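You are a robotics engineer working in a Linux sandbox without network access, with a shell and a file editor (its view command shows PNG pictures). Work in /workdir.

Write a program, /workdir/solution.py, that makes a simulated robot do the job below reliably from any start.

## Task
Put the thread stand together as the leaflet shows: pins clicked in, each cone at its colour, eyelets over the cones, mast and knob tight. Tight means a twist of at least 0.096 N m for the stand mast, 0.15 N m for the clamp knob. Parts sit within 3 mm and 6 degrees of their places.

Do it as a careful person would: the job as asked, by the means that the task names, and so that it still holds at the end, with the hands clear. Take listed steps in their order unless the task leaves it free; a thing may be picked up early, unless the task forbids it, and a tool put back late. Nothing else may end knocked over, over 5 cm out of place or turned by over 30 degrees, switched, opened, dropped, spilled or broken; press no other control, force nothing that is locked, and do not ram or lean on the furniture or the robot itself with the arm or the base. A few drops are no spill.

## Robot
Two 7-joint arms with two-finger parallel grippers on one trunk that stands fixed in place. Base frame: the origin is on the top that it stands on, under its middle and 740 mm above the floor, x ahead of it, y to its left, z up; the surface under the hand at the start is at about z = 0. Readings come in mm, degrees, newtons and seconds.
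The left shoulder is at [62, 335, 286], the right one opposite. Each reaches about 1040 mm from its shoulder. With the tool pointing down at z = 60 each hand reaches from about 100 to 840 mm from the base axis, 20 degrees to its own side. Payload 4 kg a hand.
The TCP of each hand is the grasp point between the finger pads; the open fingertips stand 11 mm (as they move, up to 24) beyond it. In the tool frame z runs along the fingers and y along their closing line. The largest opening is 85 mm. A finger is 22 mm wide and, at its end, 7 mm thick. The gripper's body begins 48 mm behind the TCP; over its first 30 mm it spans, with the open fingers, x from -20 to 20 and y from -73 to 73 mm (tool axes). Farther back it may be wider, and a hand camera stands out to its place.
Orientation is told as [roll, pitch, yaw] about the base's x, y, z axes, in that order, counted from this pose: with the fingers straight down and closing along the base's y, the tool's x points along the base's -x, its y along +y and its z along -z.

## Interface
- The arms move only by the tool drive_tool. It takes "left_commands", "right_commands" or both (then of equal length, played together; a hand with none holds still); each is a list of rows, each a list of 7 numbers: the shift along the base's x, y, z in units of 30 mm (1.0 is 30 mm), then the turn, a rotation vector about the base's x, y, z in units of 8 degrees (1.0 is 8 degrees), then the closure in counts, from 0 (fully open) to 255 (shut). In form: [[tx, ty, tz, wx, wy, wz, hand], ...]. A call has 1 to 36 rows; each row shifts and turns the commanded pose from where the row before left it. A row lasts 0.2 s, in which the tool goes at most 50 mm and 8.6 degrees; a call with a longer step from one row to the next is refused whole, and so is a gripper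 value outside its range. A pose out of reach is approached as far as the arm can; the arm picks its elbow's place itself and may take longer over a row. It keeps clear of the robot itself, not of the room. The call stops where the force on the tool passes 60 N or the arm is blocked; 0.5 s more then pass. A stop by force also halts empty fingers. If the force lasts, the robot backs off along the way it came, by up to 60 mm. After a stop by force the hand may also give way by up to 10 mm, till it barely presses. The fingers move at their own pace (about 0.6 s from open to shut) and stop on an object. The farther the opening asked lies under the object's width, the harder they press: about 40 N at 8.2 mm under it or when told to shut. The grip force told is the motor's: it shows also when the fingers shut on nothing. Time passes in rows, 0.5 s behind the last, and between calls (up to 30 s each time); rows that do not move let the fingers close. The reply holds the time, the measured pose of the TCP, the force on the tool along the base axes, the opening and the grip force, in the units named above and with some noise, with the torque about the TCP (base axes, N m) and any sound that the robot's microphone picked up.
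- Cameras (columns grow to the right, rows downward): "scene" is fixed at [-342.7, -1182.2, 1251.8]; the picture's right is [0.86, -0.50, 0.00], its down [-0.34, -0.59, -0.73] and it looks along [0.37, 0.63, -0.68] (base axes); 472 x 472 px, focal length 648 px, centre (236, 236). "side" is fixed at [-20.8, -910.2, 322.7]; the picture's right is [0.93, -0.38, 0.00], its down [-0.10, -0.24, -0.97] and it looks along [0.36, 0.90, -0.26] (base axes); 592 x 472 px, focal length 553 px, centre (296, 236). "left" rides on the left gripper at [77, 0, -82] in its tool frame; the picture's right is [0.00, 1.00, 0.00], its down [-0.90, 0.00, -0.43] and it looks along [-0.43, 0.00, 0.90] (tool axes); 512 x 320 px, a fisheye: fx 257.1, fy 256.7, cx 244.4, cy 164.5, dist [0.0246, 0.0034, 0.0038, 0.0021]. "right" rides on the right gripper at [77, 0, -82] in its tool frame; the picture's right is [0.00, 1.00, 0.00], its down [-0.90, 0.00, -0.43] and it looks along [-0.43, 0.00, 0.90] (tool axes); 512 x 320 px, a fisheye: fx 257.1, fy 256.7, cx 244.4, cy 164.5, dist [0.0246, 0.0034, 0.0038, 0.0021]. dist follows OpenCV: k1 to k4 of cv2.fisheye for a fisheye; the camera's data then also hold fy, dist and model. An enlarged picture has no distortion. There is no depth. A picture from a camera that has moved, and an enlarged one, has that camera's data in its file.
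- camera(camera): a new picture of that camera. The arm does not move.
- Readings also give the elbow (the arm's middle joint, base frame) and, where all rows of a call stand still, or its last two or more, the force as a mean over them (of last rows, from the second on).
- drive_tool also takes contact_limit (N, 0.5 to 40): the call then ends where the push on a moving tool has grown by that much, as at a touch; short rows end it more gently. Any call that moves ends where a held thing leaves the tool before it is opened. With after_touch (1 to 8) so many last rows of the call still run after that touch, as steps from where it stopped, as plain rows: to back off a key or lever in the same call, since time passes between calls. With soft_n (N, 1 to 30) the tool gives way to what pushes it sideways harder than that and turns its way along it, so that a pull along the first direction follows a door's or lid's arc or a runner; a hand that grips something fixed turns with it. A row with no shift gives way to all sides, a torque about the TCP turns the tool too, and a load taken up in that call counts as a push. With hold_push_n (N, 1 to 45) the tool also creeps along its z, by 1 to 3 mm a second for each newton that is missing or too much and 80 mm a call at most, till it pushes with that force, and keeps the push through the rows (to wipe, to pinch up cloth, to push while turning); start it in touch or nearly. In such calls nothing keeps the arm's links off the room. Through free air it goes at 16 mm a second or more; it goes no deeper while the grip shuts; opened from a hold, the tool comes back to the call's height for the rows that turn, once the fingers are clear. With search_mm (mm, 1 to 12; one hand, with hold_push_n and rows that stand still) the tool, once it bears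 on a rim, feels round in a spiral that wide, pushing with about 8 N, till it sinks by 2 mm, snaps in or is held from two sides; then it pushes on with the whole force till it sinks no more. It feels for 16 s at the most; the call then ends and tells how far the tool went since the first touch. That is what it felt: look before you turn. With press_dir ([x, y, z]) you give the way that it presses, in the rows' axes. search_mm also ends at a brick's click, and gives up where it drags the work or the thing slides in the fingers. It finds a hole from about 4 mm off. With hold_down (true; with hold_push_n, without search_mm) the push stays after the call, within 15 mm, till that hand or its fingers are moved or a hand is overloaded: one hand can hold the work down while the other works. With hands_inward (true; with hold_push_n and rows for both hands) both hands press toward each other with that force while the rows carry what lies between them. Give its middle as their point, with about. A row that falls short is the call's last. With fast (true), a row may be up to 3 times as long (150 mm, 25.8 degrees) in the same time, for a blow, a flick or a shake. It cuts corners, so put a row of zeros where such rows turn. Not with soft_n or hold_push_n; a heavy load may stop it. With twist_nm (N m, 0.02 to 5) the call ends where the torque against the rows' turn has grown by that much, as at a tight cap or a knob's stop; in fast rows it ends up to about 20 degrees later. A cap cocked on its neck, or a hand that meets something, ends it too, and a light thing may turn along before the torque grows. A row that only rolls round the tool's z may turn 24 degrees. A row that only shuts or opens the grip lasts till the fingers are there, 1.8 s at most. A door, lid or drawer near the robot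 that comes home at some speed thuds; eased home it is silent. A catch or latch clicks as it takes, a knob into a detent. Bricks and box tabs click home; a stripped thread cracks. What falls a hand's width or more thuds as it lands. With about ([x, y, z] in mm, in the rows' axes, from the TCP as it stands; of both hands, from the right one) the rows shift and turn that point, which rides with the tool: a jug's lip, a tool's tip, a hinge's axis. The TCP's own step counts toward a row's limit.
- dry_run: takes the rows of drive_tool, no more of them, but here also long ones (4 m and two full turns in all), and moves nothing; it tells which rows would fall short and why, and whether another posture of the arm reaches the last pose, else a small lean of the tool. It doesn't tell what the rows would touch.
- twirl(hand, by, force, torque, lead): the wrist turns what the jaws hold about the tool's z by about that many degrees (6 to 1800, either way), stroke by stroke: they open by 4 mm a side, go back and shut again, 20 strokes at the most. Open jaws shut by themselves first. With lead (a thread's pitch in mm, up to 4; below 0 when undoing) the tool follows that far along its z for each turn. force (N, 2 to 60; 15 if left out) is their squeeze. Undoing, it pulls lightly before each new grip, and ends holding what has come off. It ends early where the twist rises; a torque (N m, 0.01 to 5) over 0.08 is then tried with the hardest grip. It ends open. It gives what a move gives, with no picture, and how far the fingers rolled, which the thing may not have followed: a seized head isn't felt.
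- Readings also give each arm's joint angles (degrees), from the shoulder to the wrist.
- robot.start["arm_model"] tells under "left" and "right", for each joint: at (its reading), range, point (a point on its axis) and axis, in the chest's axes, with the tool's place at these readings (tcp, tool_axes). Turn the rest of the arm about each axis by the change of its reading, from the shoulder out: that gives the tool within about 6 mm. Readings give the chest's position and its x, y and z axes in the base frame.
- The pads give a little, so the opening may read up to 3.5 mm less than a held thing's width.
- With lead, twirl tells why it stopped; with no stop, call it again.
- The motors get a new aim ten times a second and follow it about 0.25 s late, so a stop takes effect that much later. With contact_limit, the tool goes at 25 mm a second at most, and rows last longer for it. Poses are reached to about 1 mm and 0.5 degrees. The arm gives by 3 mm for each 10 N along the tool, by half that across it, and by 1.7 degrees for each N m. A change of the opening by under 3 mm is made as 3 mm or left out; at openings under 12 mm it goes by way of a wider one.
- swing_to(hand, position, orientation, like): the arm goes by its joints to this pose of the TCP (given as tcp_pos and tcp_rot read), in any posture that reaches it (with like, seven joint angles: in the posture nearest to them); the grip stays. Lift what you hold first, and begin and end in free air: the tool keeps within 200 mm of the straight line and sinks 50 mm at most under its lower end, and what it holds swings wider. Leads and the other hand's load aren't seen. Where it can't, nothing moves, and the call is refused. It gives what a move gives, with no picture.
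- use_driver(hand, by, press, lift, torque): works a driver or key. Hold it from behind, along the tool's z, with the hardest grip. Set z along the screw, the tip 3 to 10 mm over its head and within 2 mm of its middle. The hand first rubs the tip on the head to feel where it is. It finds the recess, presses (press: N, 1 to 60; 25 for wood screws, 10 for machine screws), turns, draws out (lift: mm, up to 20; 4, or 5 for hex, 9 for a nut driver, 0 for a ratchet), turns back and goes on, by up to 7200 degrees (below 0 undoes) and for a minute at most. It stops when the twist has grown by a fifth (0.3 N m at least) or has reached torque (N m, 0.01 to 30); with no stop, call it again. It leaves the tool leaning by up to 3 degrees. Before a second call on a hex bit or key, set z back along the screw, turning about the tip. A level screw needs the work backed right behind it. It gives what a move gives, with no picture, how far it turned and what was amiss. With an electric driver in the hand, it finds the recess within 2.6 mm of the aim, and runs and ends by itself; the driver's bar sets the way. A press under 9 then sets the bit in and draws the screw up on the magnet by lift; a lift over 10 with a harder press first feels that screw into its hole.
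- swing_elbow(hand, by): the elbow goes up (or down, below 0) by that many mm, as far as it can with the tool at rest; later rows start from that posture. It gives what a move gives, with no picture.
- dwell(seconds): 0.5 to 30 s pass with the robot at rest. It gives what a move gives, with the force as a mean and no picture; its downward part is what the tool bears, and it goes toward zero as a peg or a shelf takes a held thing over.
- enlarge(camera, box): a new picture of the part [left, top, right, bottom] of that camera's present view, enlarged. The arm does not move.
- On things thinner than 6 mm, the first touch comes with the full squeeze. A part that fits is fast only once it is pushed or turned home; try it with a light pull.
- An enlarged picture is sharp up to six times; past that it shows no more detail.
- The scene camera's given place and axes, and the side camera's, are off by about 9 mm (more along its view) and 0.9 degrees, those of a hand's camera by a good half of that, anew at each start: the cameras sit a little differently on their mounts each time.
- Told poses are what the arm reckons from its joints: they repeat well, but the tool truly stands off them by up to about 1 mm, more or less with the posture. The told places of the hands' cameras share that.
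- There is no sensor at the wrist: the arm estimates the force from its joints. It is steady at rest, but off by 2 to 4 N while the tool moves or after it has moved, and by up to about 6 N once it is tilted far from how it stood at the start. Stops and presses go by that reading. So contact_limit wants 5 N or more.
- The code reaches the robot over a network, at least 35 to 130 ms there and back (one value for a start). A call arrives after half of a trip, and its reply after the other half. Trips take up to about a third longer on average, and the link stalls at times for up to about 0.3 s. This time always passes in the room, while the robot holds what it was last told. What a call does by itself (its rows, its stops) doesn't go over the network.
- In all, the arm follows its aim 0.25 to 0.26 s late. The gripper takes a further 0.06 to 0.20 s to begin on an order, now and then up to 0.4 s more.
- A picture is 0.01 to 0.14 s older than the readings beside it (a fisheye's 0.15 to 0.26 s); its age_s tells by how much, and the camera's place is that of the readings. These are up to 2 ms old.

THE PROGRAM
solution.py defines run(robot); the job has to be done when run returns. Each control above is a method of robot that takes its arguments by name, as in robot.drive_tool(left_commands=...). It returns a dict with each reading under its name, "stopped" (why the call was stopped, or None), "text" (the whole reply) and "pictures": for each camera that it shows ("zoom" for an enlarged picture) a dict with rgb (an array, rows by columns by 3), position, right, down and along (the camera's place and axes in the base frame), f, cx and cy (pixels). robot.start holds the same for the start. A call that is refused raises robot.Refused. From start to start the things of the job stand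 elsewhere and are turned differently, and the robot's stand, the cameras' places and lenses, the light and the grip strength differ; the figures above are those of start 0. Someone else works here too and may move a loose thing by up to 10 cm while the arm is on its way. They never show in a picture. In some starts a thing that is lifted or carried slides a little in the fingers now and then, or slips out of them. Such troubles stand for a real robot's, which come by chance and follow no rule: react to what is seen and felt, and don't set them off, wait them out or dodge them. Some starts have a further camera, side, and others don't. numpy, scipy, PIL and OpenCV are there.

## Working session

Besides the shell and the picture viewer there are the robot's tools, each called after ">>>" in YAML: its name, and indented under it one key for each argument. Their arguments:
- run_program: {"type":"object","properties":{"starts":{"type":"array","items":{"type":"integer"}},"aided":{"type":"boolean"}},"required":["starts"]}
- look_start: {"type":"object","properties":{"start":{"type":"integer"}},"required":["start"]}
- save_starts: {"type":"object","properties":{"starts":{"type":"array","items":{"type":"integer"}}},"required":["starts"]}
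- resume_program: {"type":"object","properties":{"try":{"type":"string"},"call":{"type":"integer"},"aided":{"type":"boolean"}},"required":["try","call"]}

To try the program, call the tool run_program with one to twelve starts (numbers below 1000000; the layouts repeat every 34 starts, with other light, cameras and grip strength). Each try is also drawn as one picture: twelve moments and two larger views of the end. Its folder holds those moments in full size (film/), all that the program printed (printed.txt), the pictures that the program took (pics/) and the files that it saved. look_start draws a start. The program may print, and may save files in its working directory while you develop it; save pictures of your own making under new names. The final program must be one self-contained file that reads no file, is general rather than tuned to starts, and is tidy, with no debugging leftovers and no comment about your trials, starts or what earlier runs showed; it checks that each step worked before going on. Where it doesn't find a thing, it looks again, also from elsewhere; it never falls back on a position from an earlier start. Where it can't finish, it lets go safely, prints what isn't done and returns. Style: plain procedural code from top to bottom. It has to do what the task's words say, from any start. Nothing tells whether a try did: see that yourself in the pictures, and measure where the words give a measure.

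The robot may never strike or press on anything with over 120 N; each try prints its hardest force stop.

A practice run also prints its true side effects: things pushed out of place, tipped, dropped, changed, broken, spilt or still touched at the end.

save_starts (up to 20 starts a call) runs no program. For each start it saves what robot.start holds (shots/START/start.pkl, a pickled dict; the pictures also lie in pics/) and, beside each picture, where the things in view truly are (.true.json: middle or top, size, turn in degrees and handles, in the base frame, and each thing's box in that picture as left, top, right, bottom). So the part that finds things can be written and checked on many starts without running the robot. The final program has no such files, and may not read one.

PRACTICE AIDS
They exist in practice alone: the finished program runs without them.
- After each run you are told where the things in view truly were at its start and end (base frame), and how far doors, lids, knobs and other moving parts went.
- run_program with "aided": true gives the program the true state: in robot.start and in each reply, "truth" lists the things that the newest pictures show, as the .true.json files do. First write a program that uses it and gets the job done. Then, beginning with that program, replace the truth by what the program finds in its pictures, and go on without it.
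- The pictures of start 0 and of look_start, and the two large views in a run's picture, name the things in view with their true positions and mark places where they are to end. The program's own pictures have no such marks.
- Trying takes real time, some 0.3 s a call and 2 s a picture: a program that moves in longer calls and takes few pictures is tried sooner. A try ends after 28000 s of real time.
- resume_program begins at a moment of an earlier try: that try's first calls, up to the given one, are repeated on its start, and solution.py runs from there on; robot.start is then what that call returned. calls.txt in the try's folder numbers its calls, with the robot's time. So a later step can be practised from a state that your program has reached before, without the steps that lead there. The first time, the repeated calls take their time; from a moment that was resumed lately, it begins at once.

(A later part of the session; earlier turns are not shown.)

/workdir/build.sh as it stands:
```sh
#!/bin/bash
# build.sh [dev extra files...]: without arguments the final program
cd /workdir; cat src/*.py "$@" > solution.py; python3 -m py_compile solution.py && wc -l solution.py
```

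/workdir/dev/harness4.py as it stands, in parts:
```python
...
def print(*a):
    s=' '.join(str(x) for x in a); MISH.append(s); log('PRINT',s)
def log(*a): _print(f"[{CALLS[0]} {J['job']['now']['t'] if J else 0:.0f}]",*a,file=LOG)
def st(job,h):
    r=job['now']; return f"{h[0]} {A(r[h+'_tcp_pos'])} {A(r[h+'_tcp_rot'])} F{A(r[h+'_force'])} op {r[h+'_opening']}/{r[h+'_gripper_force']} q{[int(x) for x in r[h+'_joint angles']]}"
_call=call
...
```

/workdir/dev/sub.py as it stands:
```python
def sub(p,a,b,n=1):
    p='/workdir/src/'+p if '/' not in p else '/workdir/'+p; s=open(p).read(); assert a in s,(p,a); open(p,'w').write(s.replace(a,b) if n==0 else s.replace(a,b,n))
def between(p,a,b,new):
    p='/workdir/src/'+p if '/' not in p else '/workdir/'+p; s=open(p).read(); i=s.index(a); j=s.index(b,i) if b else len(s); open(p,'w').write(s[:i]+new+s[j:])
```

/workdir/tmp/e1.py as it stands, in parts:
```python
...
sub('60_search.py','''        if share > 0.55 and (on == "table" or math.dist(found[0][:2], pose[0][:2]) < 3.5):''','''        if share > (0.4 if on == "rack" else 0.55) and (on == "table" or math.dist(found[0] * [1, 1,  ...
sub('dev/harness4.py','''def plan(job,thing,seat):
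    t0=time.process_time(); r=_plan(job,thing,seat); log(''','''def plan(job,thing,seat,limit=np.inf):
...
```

>>> run_program:
  starts: [158,159,160,161,162,163,164,165,166,167]

```text
start 158: the program ran to its end; ended at 1811 s after 901 calls; force stops 0; side effects: none; picture: runs/052_start158/film.png
truly, at the start (base frame, mm): stand base middle [289.0, -37.0, 17.0], turned -92.0 degrees; felt pad middle [561.0, -452.0, 5.0], turned 43.0 degrees; cone insert middle [503.0, 460.0, 22.0], turned 71.0 degrees; thread cone middle [598.0, 453.0, 54.0], turned -28.0 degrees; felt pad middle [197.0, -301.0, 5.0], turned 57.0 degrees; cone insert middle [241.0, 216.0, 22.0], turned -64.0 degrees; thread cone middle [361.0, 258.0, 54.0], turned -67.0 degrees; felt pad middle [413.0, -258.0, 5.0], turned -19.0 degrees; cone insert middle [554.0, 246.0, 22.0], turned 166.0 degrees; thread cone middle [209.0, 317.0, 54.0], turned 85.0 degrees; felt pad middle [310.0, -459.0, 5.0], turned 128.0 degrees; cone insert middle [473.0, 393.0, 22.0], turned 130.0 degrees; thread cone middle [443.0, 269.0, 54.0], turned -1.0 degrees; guide bar middle [472.0, 41.0, 5.0], turned -75.0 degrees; spool pin middle [495.0, -210.0, 56.0], turned 0.0 degrees; spool pin middle [495.0, -255.0, 56.0], turned 0.0 degrees
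truly, at the end (base frame, mm): stand base middle [289.0, -37.0, 17.0], turned -92.0 degrees; felt pad middle [277.0, 4.0, 25.0], turned 144.0 degrees; cone insert middle [276.0, 3.0, 51.0], turned -22.0 degrees; thread cone middle [280.0, 83.0, 83.0], turned -91.0 degrees; felt pad middle [271.0, -157.0, 25.0], turned 24.0 degrees; cone insert middle [271.0, -156.0, 51.0], turned -5.0 degrees; thread cone middle [276.0, 2.0, 83.0], turned -119.0 degrees; felt pad middle [280.0, 83.0, 25.0], turned 24.0 degrees; cone insert middle [281.0, 83.0, 51.0], turned 119.0 degrees; thread cone middle [273.0, -76.0, 83.0], turned 69.0 degrees; felt pad middle [274.0, -77.0, 25.0], turned 164.0 degrees; cone insert middle [273.0, -76.0, 51.0], turned 67.0 degrees; thread cone middle [270.0, -157.0, 83.0], turned -63.0 degrees; guide bar middle [306.0, -39.0, 225.0], turned -92.0 degrees; spool pin middle [280.0, 83.0, 55.0], turned -40.0 degrees; spool pin middle [277.0, 3.0, 55.0], turned -42.0 degrees
the pad at the red mark: the fingers did not get hold of the pad
the pad at the green mark: the fingers did not get hold of the pad
the pad at the yellow mark: the fingers did not get hold of the pad
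the insert at the blue mark: the insert slipped out of the right hand

start 159: the program ran to its end; ended at 1400 s after 727 calls; force stops 0; side effects: none; picture: runs/052_start159/film.png
truly, at the start (base frame, mm): stand base middle [345.0, -7.0, 17.0], turned -91.0 degrees; felt pad middle [188.0, 5.0, 5.0], turned -91.0 degrees; cone insert middle [283.0, 214.0, 22.0], turned -142.0 degrees; thread cone middle [407.0, 536.0, 54.0], turned -4.0 degrees; felt pad middle [411.0, -449.0, 5.0], turned -81.0 degrees; cone insert middle [528.0, 337.0, 22.0], turned 51.0 degrees; thread cone middle [430.0, 256.0, 54.0], turned -50.0 degrees; felt pad middle [267.0, -431.0, 5.0], turned 111.0 degrees; cone insert middle [228.0, 368.0, 22.0], turned 89.0 degrees; thread cone middle [260.0, 293.0, 54.0], turned -19.0 degrees; felt pad middle [568.0, -351.0, 5.0], turned 58.0 degrees; cone insert middle [189.0, 131.0, 22.0], turned 150.0 degrees; thread cone middle [336.0, 392.0, 54.0], turned -7.0 degrees; guide bar middle [474.0, 66.0, 5.0], turned -91.0 degrees; spool pin middle [495.0, -160.0, 56.0], turned 0.0 degrees; spool pin middle [495.0, -205.0, 56.0], turned 0.0 degrees
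truly, at the end (base frame, mm): stand base middle [345.0, -7.0, 17.0], turned -91.0 degrees; felt pad middle [332.0, 33.0, 25.0], turned -108.0 degrees; cone insert middle [331.0, -47.0, 51.0], turned -40.0 degrees; thread cone middle [333.0, 113.0, 83.0], turned -81.0 degrees; felt pad middle [334.0, 113.0, 25.0], turned -6.0 degrees; cone insert middle [334.0, 114.0, 51.0], turned -9.0 degrees; thread cone middle [332.0, 33.0, 83.0], turned -96.0 degrees; felt pad middle [329.0, -127.0, 25.0], turned -159.0 degrees; cone insert middle [328.0, -126.0, 51.0], turned 118.0 degrees; thread cone middle [330.0, -47.0, 83.0], turned -35.0 degrees; felt pad middle [331.0, -47.0, 25.0], turned 132.0 degrees; cone insert middle [332.0, 33.0, 51.0], turned 135.0 degrees; thread cone middle [327.0, -126.0, 83.0], turned -84.0 degrees; guide bar middle [362.0, -8.0, 225.0], turned -90.0 degrees; spool pin middle [333.0, 113.0, 55.0], turned -31.0 degrees; spool pin middle [332.0, 33.0, 55.0], turned -31.0 degrees

start 160: the program ran to its end; ended at 1440 s after 726 calls; force stops 0; side effects: none; picture: runs/052_start160/film.png
truly, at the start (base frame, mm): stand base middle [252.0, 47.0, 17.0], turned -88.0 degrees; felt pad middle [296.0, -196.0, 5.0], turned -159.0 degrees; cone insert middle [194.0, 287.0, 22.0], turned 114.0 degrees; thread cone middle [521.0, 569.0, 54.0], turned 133.0 degrees; felt pad middle [384.0, -52.0, 5.0], turned -100.0 degrees; cone insert middle [272.0, 268.0, 22.0], turned 116.0 degrees; thread cone middle [438.0, 339.0, 54.0], turned -11.0 degrees; felt pad middle [423.0, -268.0, 5.0], turned 129.0 degrees; cone insert middle [269.0, 348.0, 22.0], turned 103.0 degrees; thread cone middle [271.0, 474.0, 54.0],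 turned 103.0 degrees; felt pad middle [598.0, -238.0, 5.0], turned 122.0 degrees; cone insert middle [353.0, 613.0, 22.0], turned 177.0 degrees; thread cone middle [351.0, 333.0, 54.0], turned 33.0 degrees; guide bar middle [464.0, 150.0, 5.0], turned -90.0 degrees; spool pin middle [495.0, -60.0, 56.0], turned 0.0 degrees; spool pin middle [495.0, -105.0, 56.0], turned 0.0 degrees
truly, at the end (base frame, mm): stand base middle [253.0, 47.0, 17.0], turned -88.0 degrees; felt pad middle [240.0, 6.0, 25.0], turned -160.0 degrees; cone insert middle [238.0, 86.0, 51.0], turned 144.0 degrees; thread cone middle [235.0, 166.0, 83.0], turned 59.0 degrees; felt pad middle [235.0, 166.0, 25.0], turned -70.0 degrees; cone insert middle [241.0, 7.0, 51.0], turned 103.0 degrees; thread cone middle [239.0, 85.0, 83.0], turned -69.0 degrees; felt pad middle [243.0, -73.0, 25.0], turned 41.0 degrees; cone insert middle [243.0, -74.0, 51.0], turned -165.0 degrees; thread cone middle [240.0, 6.0, 83.0], turned 15.0 degrees; felt pad middle [237.0, 86.0, 25.0], turned -178.0 degrees; cone insert middle [235.0, 166.0, 51.0], turned 88.0 degrees; thread cone middle [243.0, -74.0, 83.0], turned -40.0 degrees; guide bar middle [270.0, 47.0, 225.0], turned -87.0 degrees; spool pin middle [235.0, 166.0, 55.0], turned 47.0 degrees; spool pin middle [238.0, 86.0, 55.0], turned 32.0 degrees

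start 161: the program ran to its end; ended at 2305 s after 1051 calls; force stops 0; side effects: none; picture: runs/052_start161/film.png
truly, at the start (base frame, mm): stand base middle [343.0, 65.0, 17.0], turned -90.0 degrees; felt pad middle [219.0, -232.0, 5.0], turned -167.0 degrees; cone insert middle [340.0, 320.0, 22.0], turned 175.0 degrees; thread cone middle [594.0, 435.0, 54.0], turned -49.0 degrees; felt pad middle [231.0, 125.0, 5.0], turned 84.0 degrees; cone insert middle [418.0, 536.0, 22.0], turned -4.0 degrees; thread cone middle [419.0, 298.0, 54.0], turned -156.0 degrees; felt pad middle [659.0, -190.0, 5.0], turned -114.0 degrees; cone insert middle [224.0, 469.0, 22.0], turned -80.0 degrees; thread cone middle [322.0, 481.0, 54.0], turned -91.0 degrees; felt pad middle [336.0, -228.0, 5.0], turned 96.0 degrees; cone insert middle [229.0, 205.0, 22.0], turned -160.0 degrees; thread cone middle [371.0, 392.0, 54.0], turned -19.0 degrees; guide bar middle [492.0, 99.0, 5.0], turned -85.0 degrees; spool pin middle [495.0, -110.0, 56.0], turned 0.0 degrees; spool pin middle [495.0, -155.0, 56.0], turned 0.0 degrees
truly, at the end (base frame, mm): stand base middle [343.0, 65.0, 17.0], turned -90.0 degrees; felt pad middle [329.0, 25.0, 25.0], turned -152.0 degrees; cone insert middle [330.0, -55.0, 51.0], turned -109.0 degrees; thread cone middle [328.0, 186.0, 83.0], turned -127.0 degrees; felt pad middle [330.0, -55.0, 25.0], turned -6.0 degrees; cone insert middle [329.0, 186.0, 51.0], turned -94.0 degrees; thread cone middle [329.0, 104.0, 83.0], turned 158.0 degrees; felt pad middle [329.0, 186.0, 25.0], turned -67.0 degrees; thread cone middle [329.0, 24.0, 83.0], turned 133.0 degrees; felt pad middle [329.0, 105.0, 25.0], turned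 111.0 degrees; cone insert middle [329.0, 105.0, 51.0], turned -131.0 degrees; thread cone middle [329.0, -56.0, 83.0], turned -93.0 degrees; guide bar middle [359.0, 65.0, 225.0], turned -90.0 degrees; spool pin middle [329.0, 185.0, 55.0], turned -30.0 degrees; spool pin middle [329.0, 105.0, 55.0], turned -29.0 degrees; spool pin middle [329.0, 25.0, 55.0], turned 19.0 degrees
the pin at the yellow mark: the pin slipped out of the right hand
the pin at the yellow mark: the pin slipped out of the right hand
the red cone: the red cone slipped out of the left hand

start 162: the program ran to its end; ended at 1461 s after 711 calls; force stops 0; side effects: none; picture: runs/052_start162/film.png
truly, at the start (base frame, mm): stand base middle [293.0, 127.0, 17.0], turned -93.0 degrees; felt pad middle [236.0, -273.0, 5.0], turned -106.0 degrees; cone insert middle [155.0, 117.0, 22.0], turned 138.0 degrees; thread cone middle [447.0, 601.0, 54.0], turned 19.0 degrees; felt pad middle [373.0, -399.0, 5.0], turned 16.0 degrees; cone insert middle [355.0, 585.0, 22.0], turned 110.0 degrees; thread cone middle [377.0, 357.0, 54.0], turned -6.0 degrees; felt pad middle [319.0, -129.0, 5.0], turned -11.0 degrees; cone insert middle [481.0, 439.0, 22.0], turned 23.0 degrees; thread cone middle [161.0, 406.0, 54.0], turned 47.0 degrees; felt pad middle [117.0, 20.0, 5.0], turned 81.0 degrees; cone insert middle [228.0, 596.0, 22.0], turned 21.0 degrees; thread cone middle [330.0, 455.0, 54.0], turned 5.0 degrees; guide bar middle [414.0, 150.0, 5.0], turned -90.0 degrees; spool pin middle [445.0, -60.0, 56.0], turned 0.0 degrees; spool pin middle [445.0, -105.0, 56.0], turned 0.0 degrees
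truly, at the end (base frame, mm): stand base middle [293.0, 127.0, 17.0], turned -93.0 degrees; felt pad middle [277.0, 87.0, 25.0], turned -76.0 degrees; cone insert middle [274.0, 7.0, 51.0], turned 119.0 degrees; thread cone middle [285.0, 247.0, 83.0], turned -43.0 degrees; felt pad middle [282.0, 168.0, 25.0], turned 105.0 degrees; cone insert middle [281.0, 168.0, 51.0], turned 2.0 degrees; thread cone middle [281.0, 167.0, 83.0], turned -53.0 degrees; felt pad middle [286.0, 247.0, 25.0], turned 2.0 degrees; cone insert middle [285.0, 247.0, 51.0], turned -38.0 degrees; thread cone middle [277.0, 87.0, 83.0], turned -45.0 degrees; felt pad middle [274.0, 7.0, 25.0], turned 19.0 degrees; cone insert middle [277.0, 88.0, 51.0], turned -102.0 degrees; thread cone middle [273.0, 7.0, 83.0], turned -87.0 degrees; guide bar middle [310.0, 125.0, 225.0], turned -92.0 degrees; spool pin middle [285.0, 247.0, 55.0], turned 72.0 degrees; spool pin middle [281.0, 167.0, 55.0], turned 58.0 degrees
the pad at the yellow mark: the pad is not where it was

start 163: the program ran to its end; ended at 1537 s after 761 calls; force stops 0; side effects: none; picture: runs/052_start163/film.png
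truly, at the start (base frame, mm): stand base middle [339.0, 83.0, 17.0], turned 91.0 degrees; felt pad middle [679.0, -306.0, 5.0], turned -31.0 degrees; cone insert middle [478.0, 382.0, 22.0], turned 120.0 degrees; thread cone middle [417.0, 587.0, 54.0], turned -43.0 degrees; felt pad middle [135.0, -206.0, 5.0], turned 113.0 degrees; cone insert middle [199.0, 199.0, 22.0], turned -22.0 degrees; thread cone middle [336.0, 309.0, 54.0], turned 180.0 degrees; felt pad middle [323.0, -374.0, 5.0], turned 11.0 degrees; cone insert middle [516.0, 309.0, 22.0], turned 158.0 degrees; thread cone middle [194.0, 450.0, 54.0], turned -178.0 degrees; felt pad middle [264.0, -140.0, 5.0], turned 106.0 degrees; cone insert middle [250.0, 303.0, 22.0], turned -105.0 degrees; thread cone middle [361.0, 431.0, 54.0], turned -17.0 degrees; guide bar middle [477.0, 117.0, 5.0], turned -79.0 degrees; spool pin middle [495.0, -110.0, 56.0], turned 0.0 degrees; spool pin middle [495.0, -155.0, 56.0], turned 0.0 degrees
truly, at the end (base frame, mm): stand base middle [339.0, 83.0, 17.0], turned 91.0 degrees; felt pad middle [354.0, -37.0, 25.0], turned 12.0 degrees; cone insert middle [355.0, -37.0, 51.0], turned 76.0 degrees; thread cone middle [355.0, -37.0, 83.0], turned -118.0 degrees; felt pad middle [353.0, 203.0, 25.0], turned 127.0 degrees; cone insert middle [352.0, 123.0, 51.0], turned -38.0 degrees; thread cone middle [355.0, 43.0, 83.0], turned 120.0 degrees; felt pad middle [353.0, 123.0, 25.0], turned 12.0 degrees; cone insert middle [354.0, 43.0, 51.0], turned 98.0 degrees; thread cone middle [353.0, 123.0, 83.0], turned 77.0 degrees; felt pad middle [354.0, 43.0, 25.0], turned 137.0 degrees; cone insert middle [353.0, 202.0, 51.0], turned -88.0 degrees; thread cone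 middle [353.0, 203.0, 83.0], turned -91.0 degrees; guide bar middle [323.0, 83.0, 225.0], turned 92.0 degrees; spool pin middle [354.0, -37.0, 55.0], turned -35.0 degrees; spool pin middle [353.0, 43.0, 55.0], turned -45.0 degrees
the pad at the yellow mark: the fingers did not get hold of the pad
the red cone: the fingers did not get hold of the red cone

start 164: the program ran to its end; ended at 1502 s after 797 calls; force stops 0; side effects: none; picture: runs/052_start164/film.png
truly, at the start (base frame, mm): stand base middle [338.0, 22.0, 17.0], turned -89.0 degrees; felt pad middle [187.0, -97.0, 5.0], turned -31.0 degrees; cone insert middle [156.0, 409.0, 22.0], turned 121.0 degrees; thread cone middle [452.0, 505.0, 54.0], turned -24.0 degrees; felt pad middle [409.0, -479.0, 5.0], turned 16.0 degrees; cone insert middle [571.0, 344.0, 22.0], turned -19.0 degrees; thread cone middle [348.0, 289.0, 54.0], turned -23.0 degrees; felt pad middle [90.0, -176.0, 5.0], turned -54.0 degrees; cone insert middle [209.0, 203.0, 22.0], turned 120.0 degrees; thread cone middle [258.0, 305.0, 54.0], turned 167.0 degrees; felt pad middle [333.0, -253.0, 5.0], turned -172.0 degrees; cone insert middle [442.0, 398.0, 22.0], turned -172.0 degrees; thread cone middle [469.0, 286.0, 54.0], turned -10.0 degrees; guide bar middle [463.0, 44.0, 5.0], turned -93.0 degrees; spool pin middle [495.0, -160.0, 56.0], turned 0.0 degrees; spool pin middle [495.0, -205.0, 56.0], turned 0.0 degrees
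truly, at the end (base frame, mm): stand base middle [338.0, 22.0, 17.0], turned -89.0 degrees; felt pad middle [324.0, -18.0, 25.0], turned -15.0 degrees; cone insert middle [326.0, -99.0, 51.0], turned 32.0 degrees; thread cone middle [321.0, 141.0, 83.0], turned -85.0 degrees; felt pad middle [323.0, 142.0, 25.0], turned 106.0 degrees; cone insert middle [324.0, 61.0, 51.0], turned -154.0 degrees; thread cone middle [323.0, 62.0, 83.0], turned -68.0 degrees; felt pad middle [326.0, -99.0, 25.0], turned -71.0 degrees; cone insert middle [325.0, -19.0, 51.0], turned 74.0 degrees; thread cone middle [323.0, -19.0, 83.0], turned 153.0 degrees; felt pad middle [324.0, 61.0, 25.0], turned -171.0 degrees; cone insert middle [322.0, 142.0, 51.0], turned 84.0 degrees; thread cone middle [325.0, -98.0, 83.0], turned -70.0 degrees; guide bar middle [354.0, 22.0, 225.0], turned -89.0 degrees; spool pin middle [322.0, 141.0, 55.0], turned -29.0 degrees; spool pin middle [323.0, 61.0, 55.0], turned -29.0 degrees
the knob: the left hand has no clear way
the knob: the left hand did not get there: it fell short
the knob: the left hand did not get there: it fell short
the knob: the left hand has no clear way

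start 165: the program ran to its end; ended at 1453 s after 720 calls; force stops 0; side effects: none; picture: runs/052_start165/film.png
truly, at the start (base frame, mm): stand base middle [233.0, 38.0, 17.0], turned -97.0 degrees; felt pad middle [410.0, -132.0, 5.0], turned 74.0 degrees; cone insert middle [504.0, 352.0, 22.0], turned 38.0 degrees; thread cone middle [390.0, 561.0, 54.0], turned 58.0 degrees; felt pad middle [90.0, -182.0, 5.0], turned -30.0 degrees; cone insert middle [291.0, 295.0, 22.0], turned -69.0 degrees; thread cone middle [500.0, 277.0, 54.0], turned 82.0 degrees; felt pad middle [371.0, -357.0, 5.0], turned -23.0 degrees; cone insert middle [599.0, 483.0, 22.0], turned -49.0 degrees; thread cone middle [169.0, 471.0, 54.0], turned -32.0 degrees; felt pad middle [256.0, -283.0, 5.0], turned -2.0 degrees; cone insert middle [470.0, 585.0, 22.0], turned -88.0 degrees; thread cone middle [305.0, 385.0, 54.0], turned 56.0 degrees; guide bar middle [428.0, 66.0, 5.0], turned 58.0 degrees; spool pin middle [495.0, -110.0, 56.0], turned 0.0 degrees; spool pin middle [495.0, -155.0, 56.0], turned 0.0 degrees
truly, at the end (base frame, mm): stand base middle [233.0, 38.0, 17.0], turned -97.0 degrees; felt pad middle [233.0, 159.0, 25.0], turned 157.0 degrees; cone insert middle [205.0, -79.0, 51.0], turned 33.0 degrees; thread cone middle [234.0, 159.0, 83.0], turned -9.0 degrees; felt pad middle [205.0, -79.0, 25.0], turned -54.0 degrees; cone insert middle [215.0, 0.0, 51.0], turned -47.0 degrees; thread cone middle [224.0, 79.0, 83.0], turned 16.0 degrees; felt pad middle [224.0, 80.0, 25.0], turned 45.0 degrees; cone insert middle [233.0, 160.0, 51.0], turned -130.0 degrees; thread cone middle [214.0, 0.0, 83.0], turned -129.0 degrees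; felt pad middle [214.0, 0.0, 25.0], turned 8.0 degrees; cone insert middle [225.0, 80.0, 51.0], turned -141.0 degrees; thread cone middle [205.0, -80.0, 83.0], turned -26.0 degrees; guide bar middle [249.0, 35.0, 225.0], turned -96.0 degrees; spool pin middle [233.0, 159.0, 55.0], turned 38.0 degrees; spool pin middle [224.0, 80.0, 55.0], turned -21.0 degrees
the knob: no hand gets to its place at the base

start 166: the program ran to its end; ended at 2410 s after 1157 calls; force stops 0; side effects: none; picture: runs/052_start166/film.png
truly, at the start (base frame, mm): stand base middle [347.0, -127.0, 17.0], turned -91.0 degrees; felt pad middle [220.0, -240.0, 5.0], turned -124.0 degrees; cone insert middle [532.0, 122.0, 22.0], turned 65.0 degrees; thread cone middle [346.0, 351.0, 54.0], turned -70.0 degrees; felt pad middle [323.0, -464.0, 5.0], turned -17.0 degrees; cone insert middle [142.0, 233.0, 22.0], turned 160.0 degrees; thread cone middle [416.0, 110.0, 54.0], turned -79.0 degrees; felt pad middle [373.0, -374.0, 5.0], turned -81.0 degrees; cone insert middle [438.0, 322.0, 22.0], turned -88.0 degrees; thread cone middle [241.0, 180.0, 54.0], turned 28.0 degrees; felt pad middle [300.0, -621.0, 5.0], turned -109.0 degrees; cone insert middle [243.0, -13.0, 22.0], turned 4.0 degrees; thread cone middle [380.0, 192.0, 54.0], turned -104.0 degrees; guide bar middle [464.0, -100.0, 5.0], turned -90.0 degrees; spool pin middle [495.0, -310.0, 56.0], turned 0.0 degrees; spool pin middle [495.0, -355.0, 56.0], turned 0.0 degrees
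truly, at the end (base frame, mm): stand base middle [348.0, -128.0, 17.0], turned -91.0 degrees; felt pad middle [332.0, -248.0, 25.0], turned -140.0 degrees; cone insert middle [337.0, -7.0, 51.0], turned 44.0 degrees; thread cone middle [337.0, -9.0, 83.0], turned 100.0 degrees; felt pad middle [334.0, -167.0, 25.0], turned 55.0 degrees; cone insert middle [332.0, -248.0, 51.0], turned -155.0 degrees; thread cone middle [334.0, -88.0, 83.0], turned -110.0 degrees; felt pad middle [334.0, -88.0, 25.0], turned -20.0 degrees; cone insert middle [334.0, -88.0, 51.0], turned -147.0 degrees; thread cone middle [333.0, -168.0, 83.0], turned -5.0 degrees; felt pad middle [336.0, -8.0, 25.0], turned -35.0 degrees; cone insert middle [334.0, -168.0, 51.0], turned 108.0 degrees; thread cone middle [332.0, -247.0, 83.0], turned -105.0 degrees; guide bar middle [364.0, -129.0, 225.0], turned -90.0 degrees; spool pin middle [335.0, -87.0, 55.0], turned 112.0 degrees; spool pin middle [336.0, -7.0, 55.0], turned 133.0 degrees
the pin at the green mark: the pin slipped out of the right hand
the red cone: the red cone slipped out of the left hand
the red cone: the left hand has no clear way
the red cone: the red cone slipped out of the left hand
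the red cone: the red cone slipped out of the right hand
the yellow cone: the yellow cone slipped out of the right hand

start 167: the program ran to its end; ended at 1609 s after 760 calls; force stops 0; side effects: none; picture: runs/052_start167/film.png
truly, at the start (base frame, mm): stand base middle [307.0, -4.0, 17.0], turned -90.0 degrees; felt pad middle [190.0, -334.0, 5.0], turned -94.0 degrees; cone insert middle [149.0, 16.0, 22.0], turned 45.0 degrees; thread cone middle [388.0, 394.0, 54.0], turned -89.0 degrees; felt pad middle [315.0, -467.0, 5.0], turned -23.0 degrees; cone insert middle [421.0, 481.0, 22.0], turned 69.0 degrees; thread cone middle [437.0, 219.0, 54.0], turned 106.0 degrees; felt pad middle [91.0, -87.0, 5.0], turned -137.0 degrees; cone insert middle [591.0, 240.0, 22.0], turned -143.0 degrees; thread cone middle [298.0, 379.0, 54.0], turned -86.0 degrees; felt pad middle [337.0, -294.0, 5.0], turned 115.0 degrees; cone insert middle [298.0, 233.0, 22.0], turned 98.0 degrees; thread cone middle [435.0, 310.0, 54.0], turned 165.0 degrees; guide bar middle [458.0, -10.0, 5.0], turned -86.0 degrees; spool pin middle [495.0, -210.0, 56.0], turned 0.0 degrees; spool pin middle [495.0, -255.0, 56.0], turned 0.0 degrees
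truly, at the end (base frame, mm): stand base middle [307.0, -4.0, 17.0], turned -90.0 degrees; felt pad middle [294.0, -44.0, 25.0], turned -111.0 degrees; cone insert middle [293.0, -123.0, 51.0], turned 12.0 degrees; thread cone middle [293.0, 116.0, 83.0], turned -120.0 degrees; felt pad middle [294.0, 116.0, 25.0], turned 53.0 degrees; cone insert middle [294.0, 116.0, 51.0], turned -23.0 degrees; thread cone middle [293.0, 35.0, 83.0], turned 88.0 degrees; felt pad middle [293.0, -124.0, 25.0], turned -151.0 degrees; cone insert middle [293.0, 36.0, 51.0], turned 78.0 degrees; thread cone middle [293.0, -44.0, 83.0], turned -161.0 degrees; felt pad middle [293.0, 36.0, 25.0], turned 109.0 degrees; cone insert middle [293.0, -43.0, 51.0], turned 98.0 degrees; thread cone middle [292.0, -124.0, 83.0], turned 105.0 degrees; guide bar middle [323.0, -4.0, 225.0], turned -91.0 degrees; spool pin middle [293.0, 116.0, 55.0], turned -30.0 degrees; spool pin middle [293.0, 36.0, 55.0], turned -31.0 degrees
the pad at the blue mark: the pad slipped out of the left hand
the insert at the blue mark: the insert is not where it was
```

```bash
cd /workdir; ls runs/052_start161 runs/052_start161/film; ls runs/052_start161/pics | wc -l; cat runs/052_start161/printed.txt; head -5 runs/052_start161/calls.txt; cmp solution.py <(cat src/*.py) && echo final
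```

```text
runs/052_start161:
calls.txt
film
film.png
pics
printed.txt
solution.py

runs/052_start161/film:
00_0s.png
01_59s.png
02_111s.png
03_178s.png
04_287s.png
05_475s.png
06_784s.png
07_1060s.png
08_1312s.png
09_1539s.png
10_1900s.png
11_2305s.png
488
the pin at the yellow mark: the pin slipped out of the right hand
the pin at the yellow mark: the pin slipped out of the right hand
the red cone: the red cone slipped out of the left hand
1 0.1 s camera
2 0.2 s camera
3 1.9 s drive_tool
4 3.1 s drive_tool
5 6.7 s drive_tool
final
```

View /workdir/runs/052_start161/film.png

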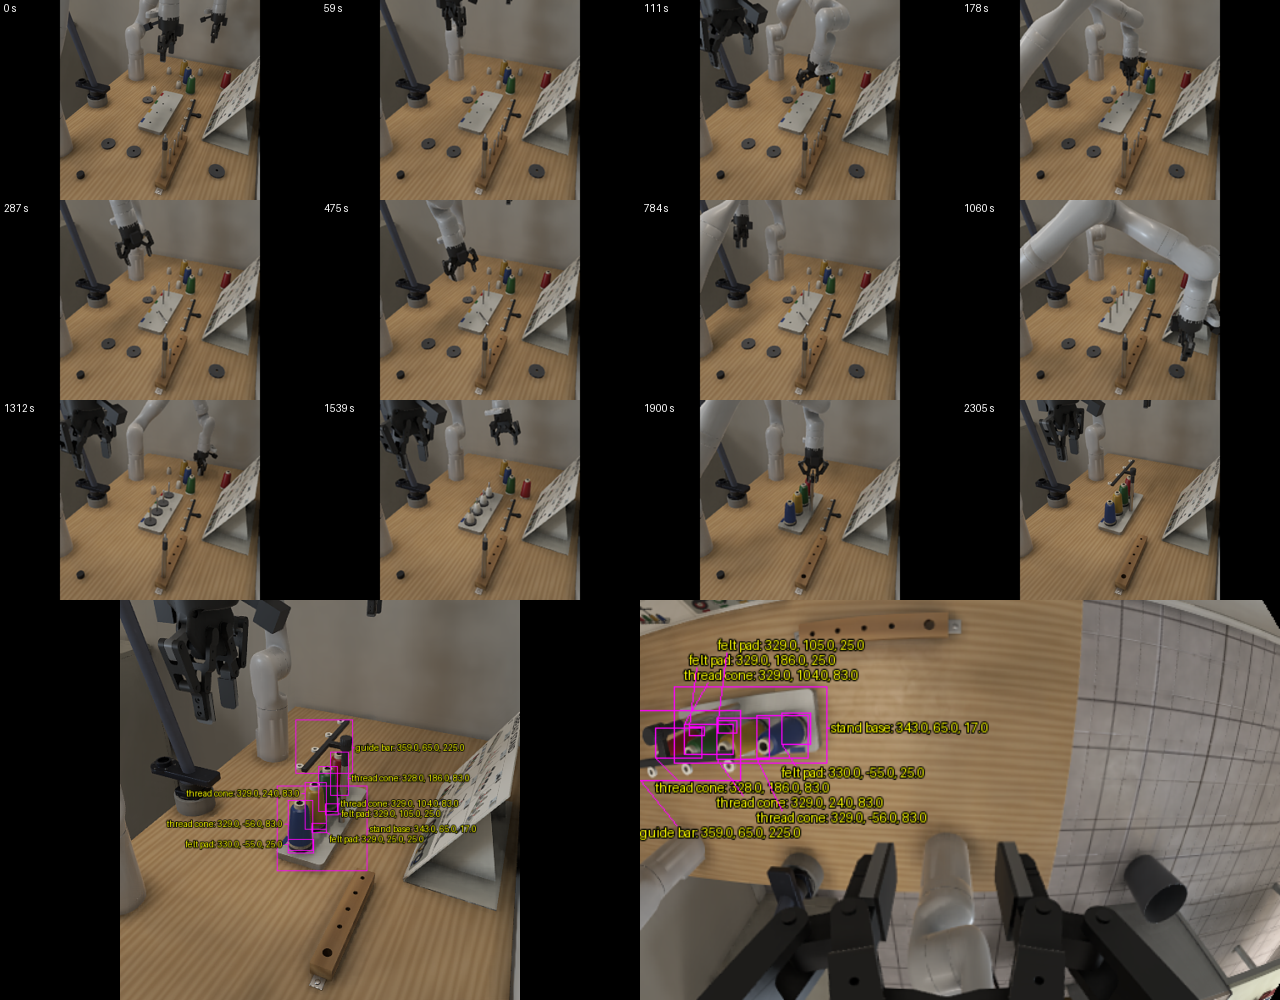

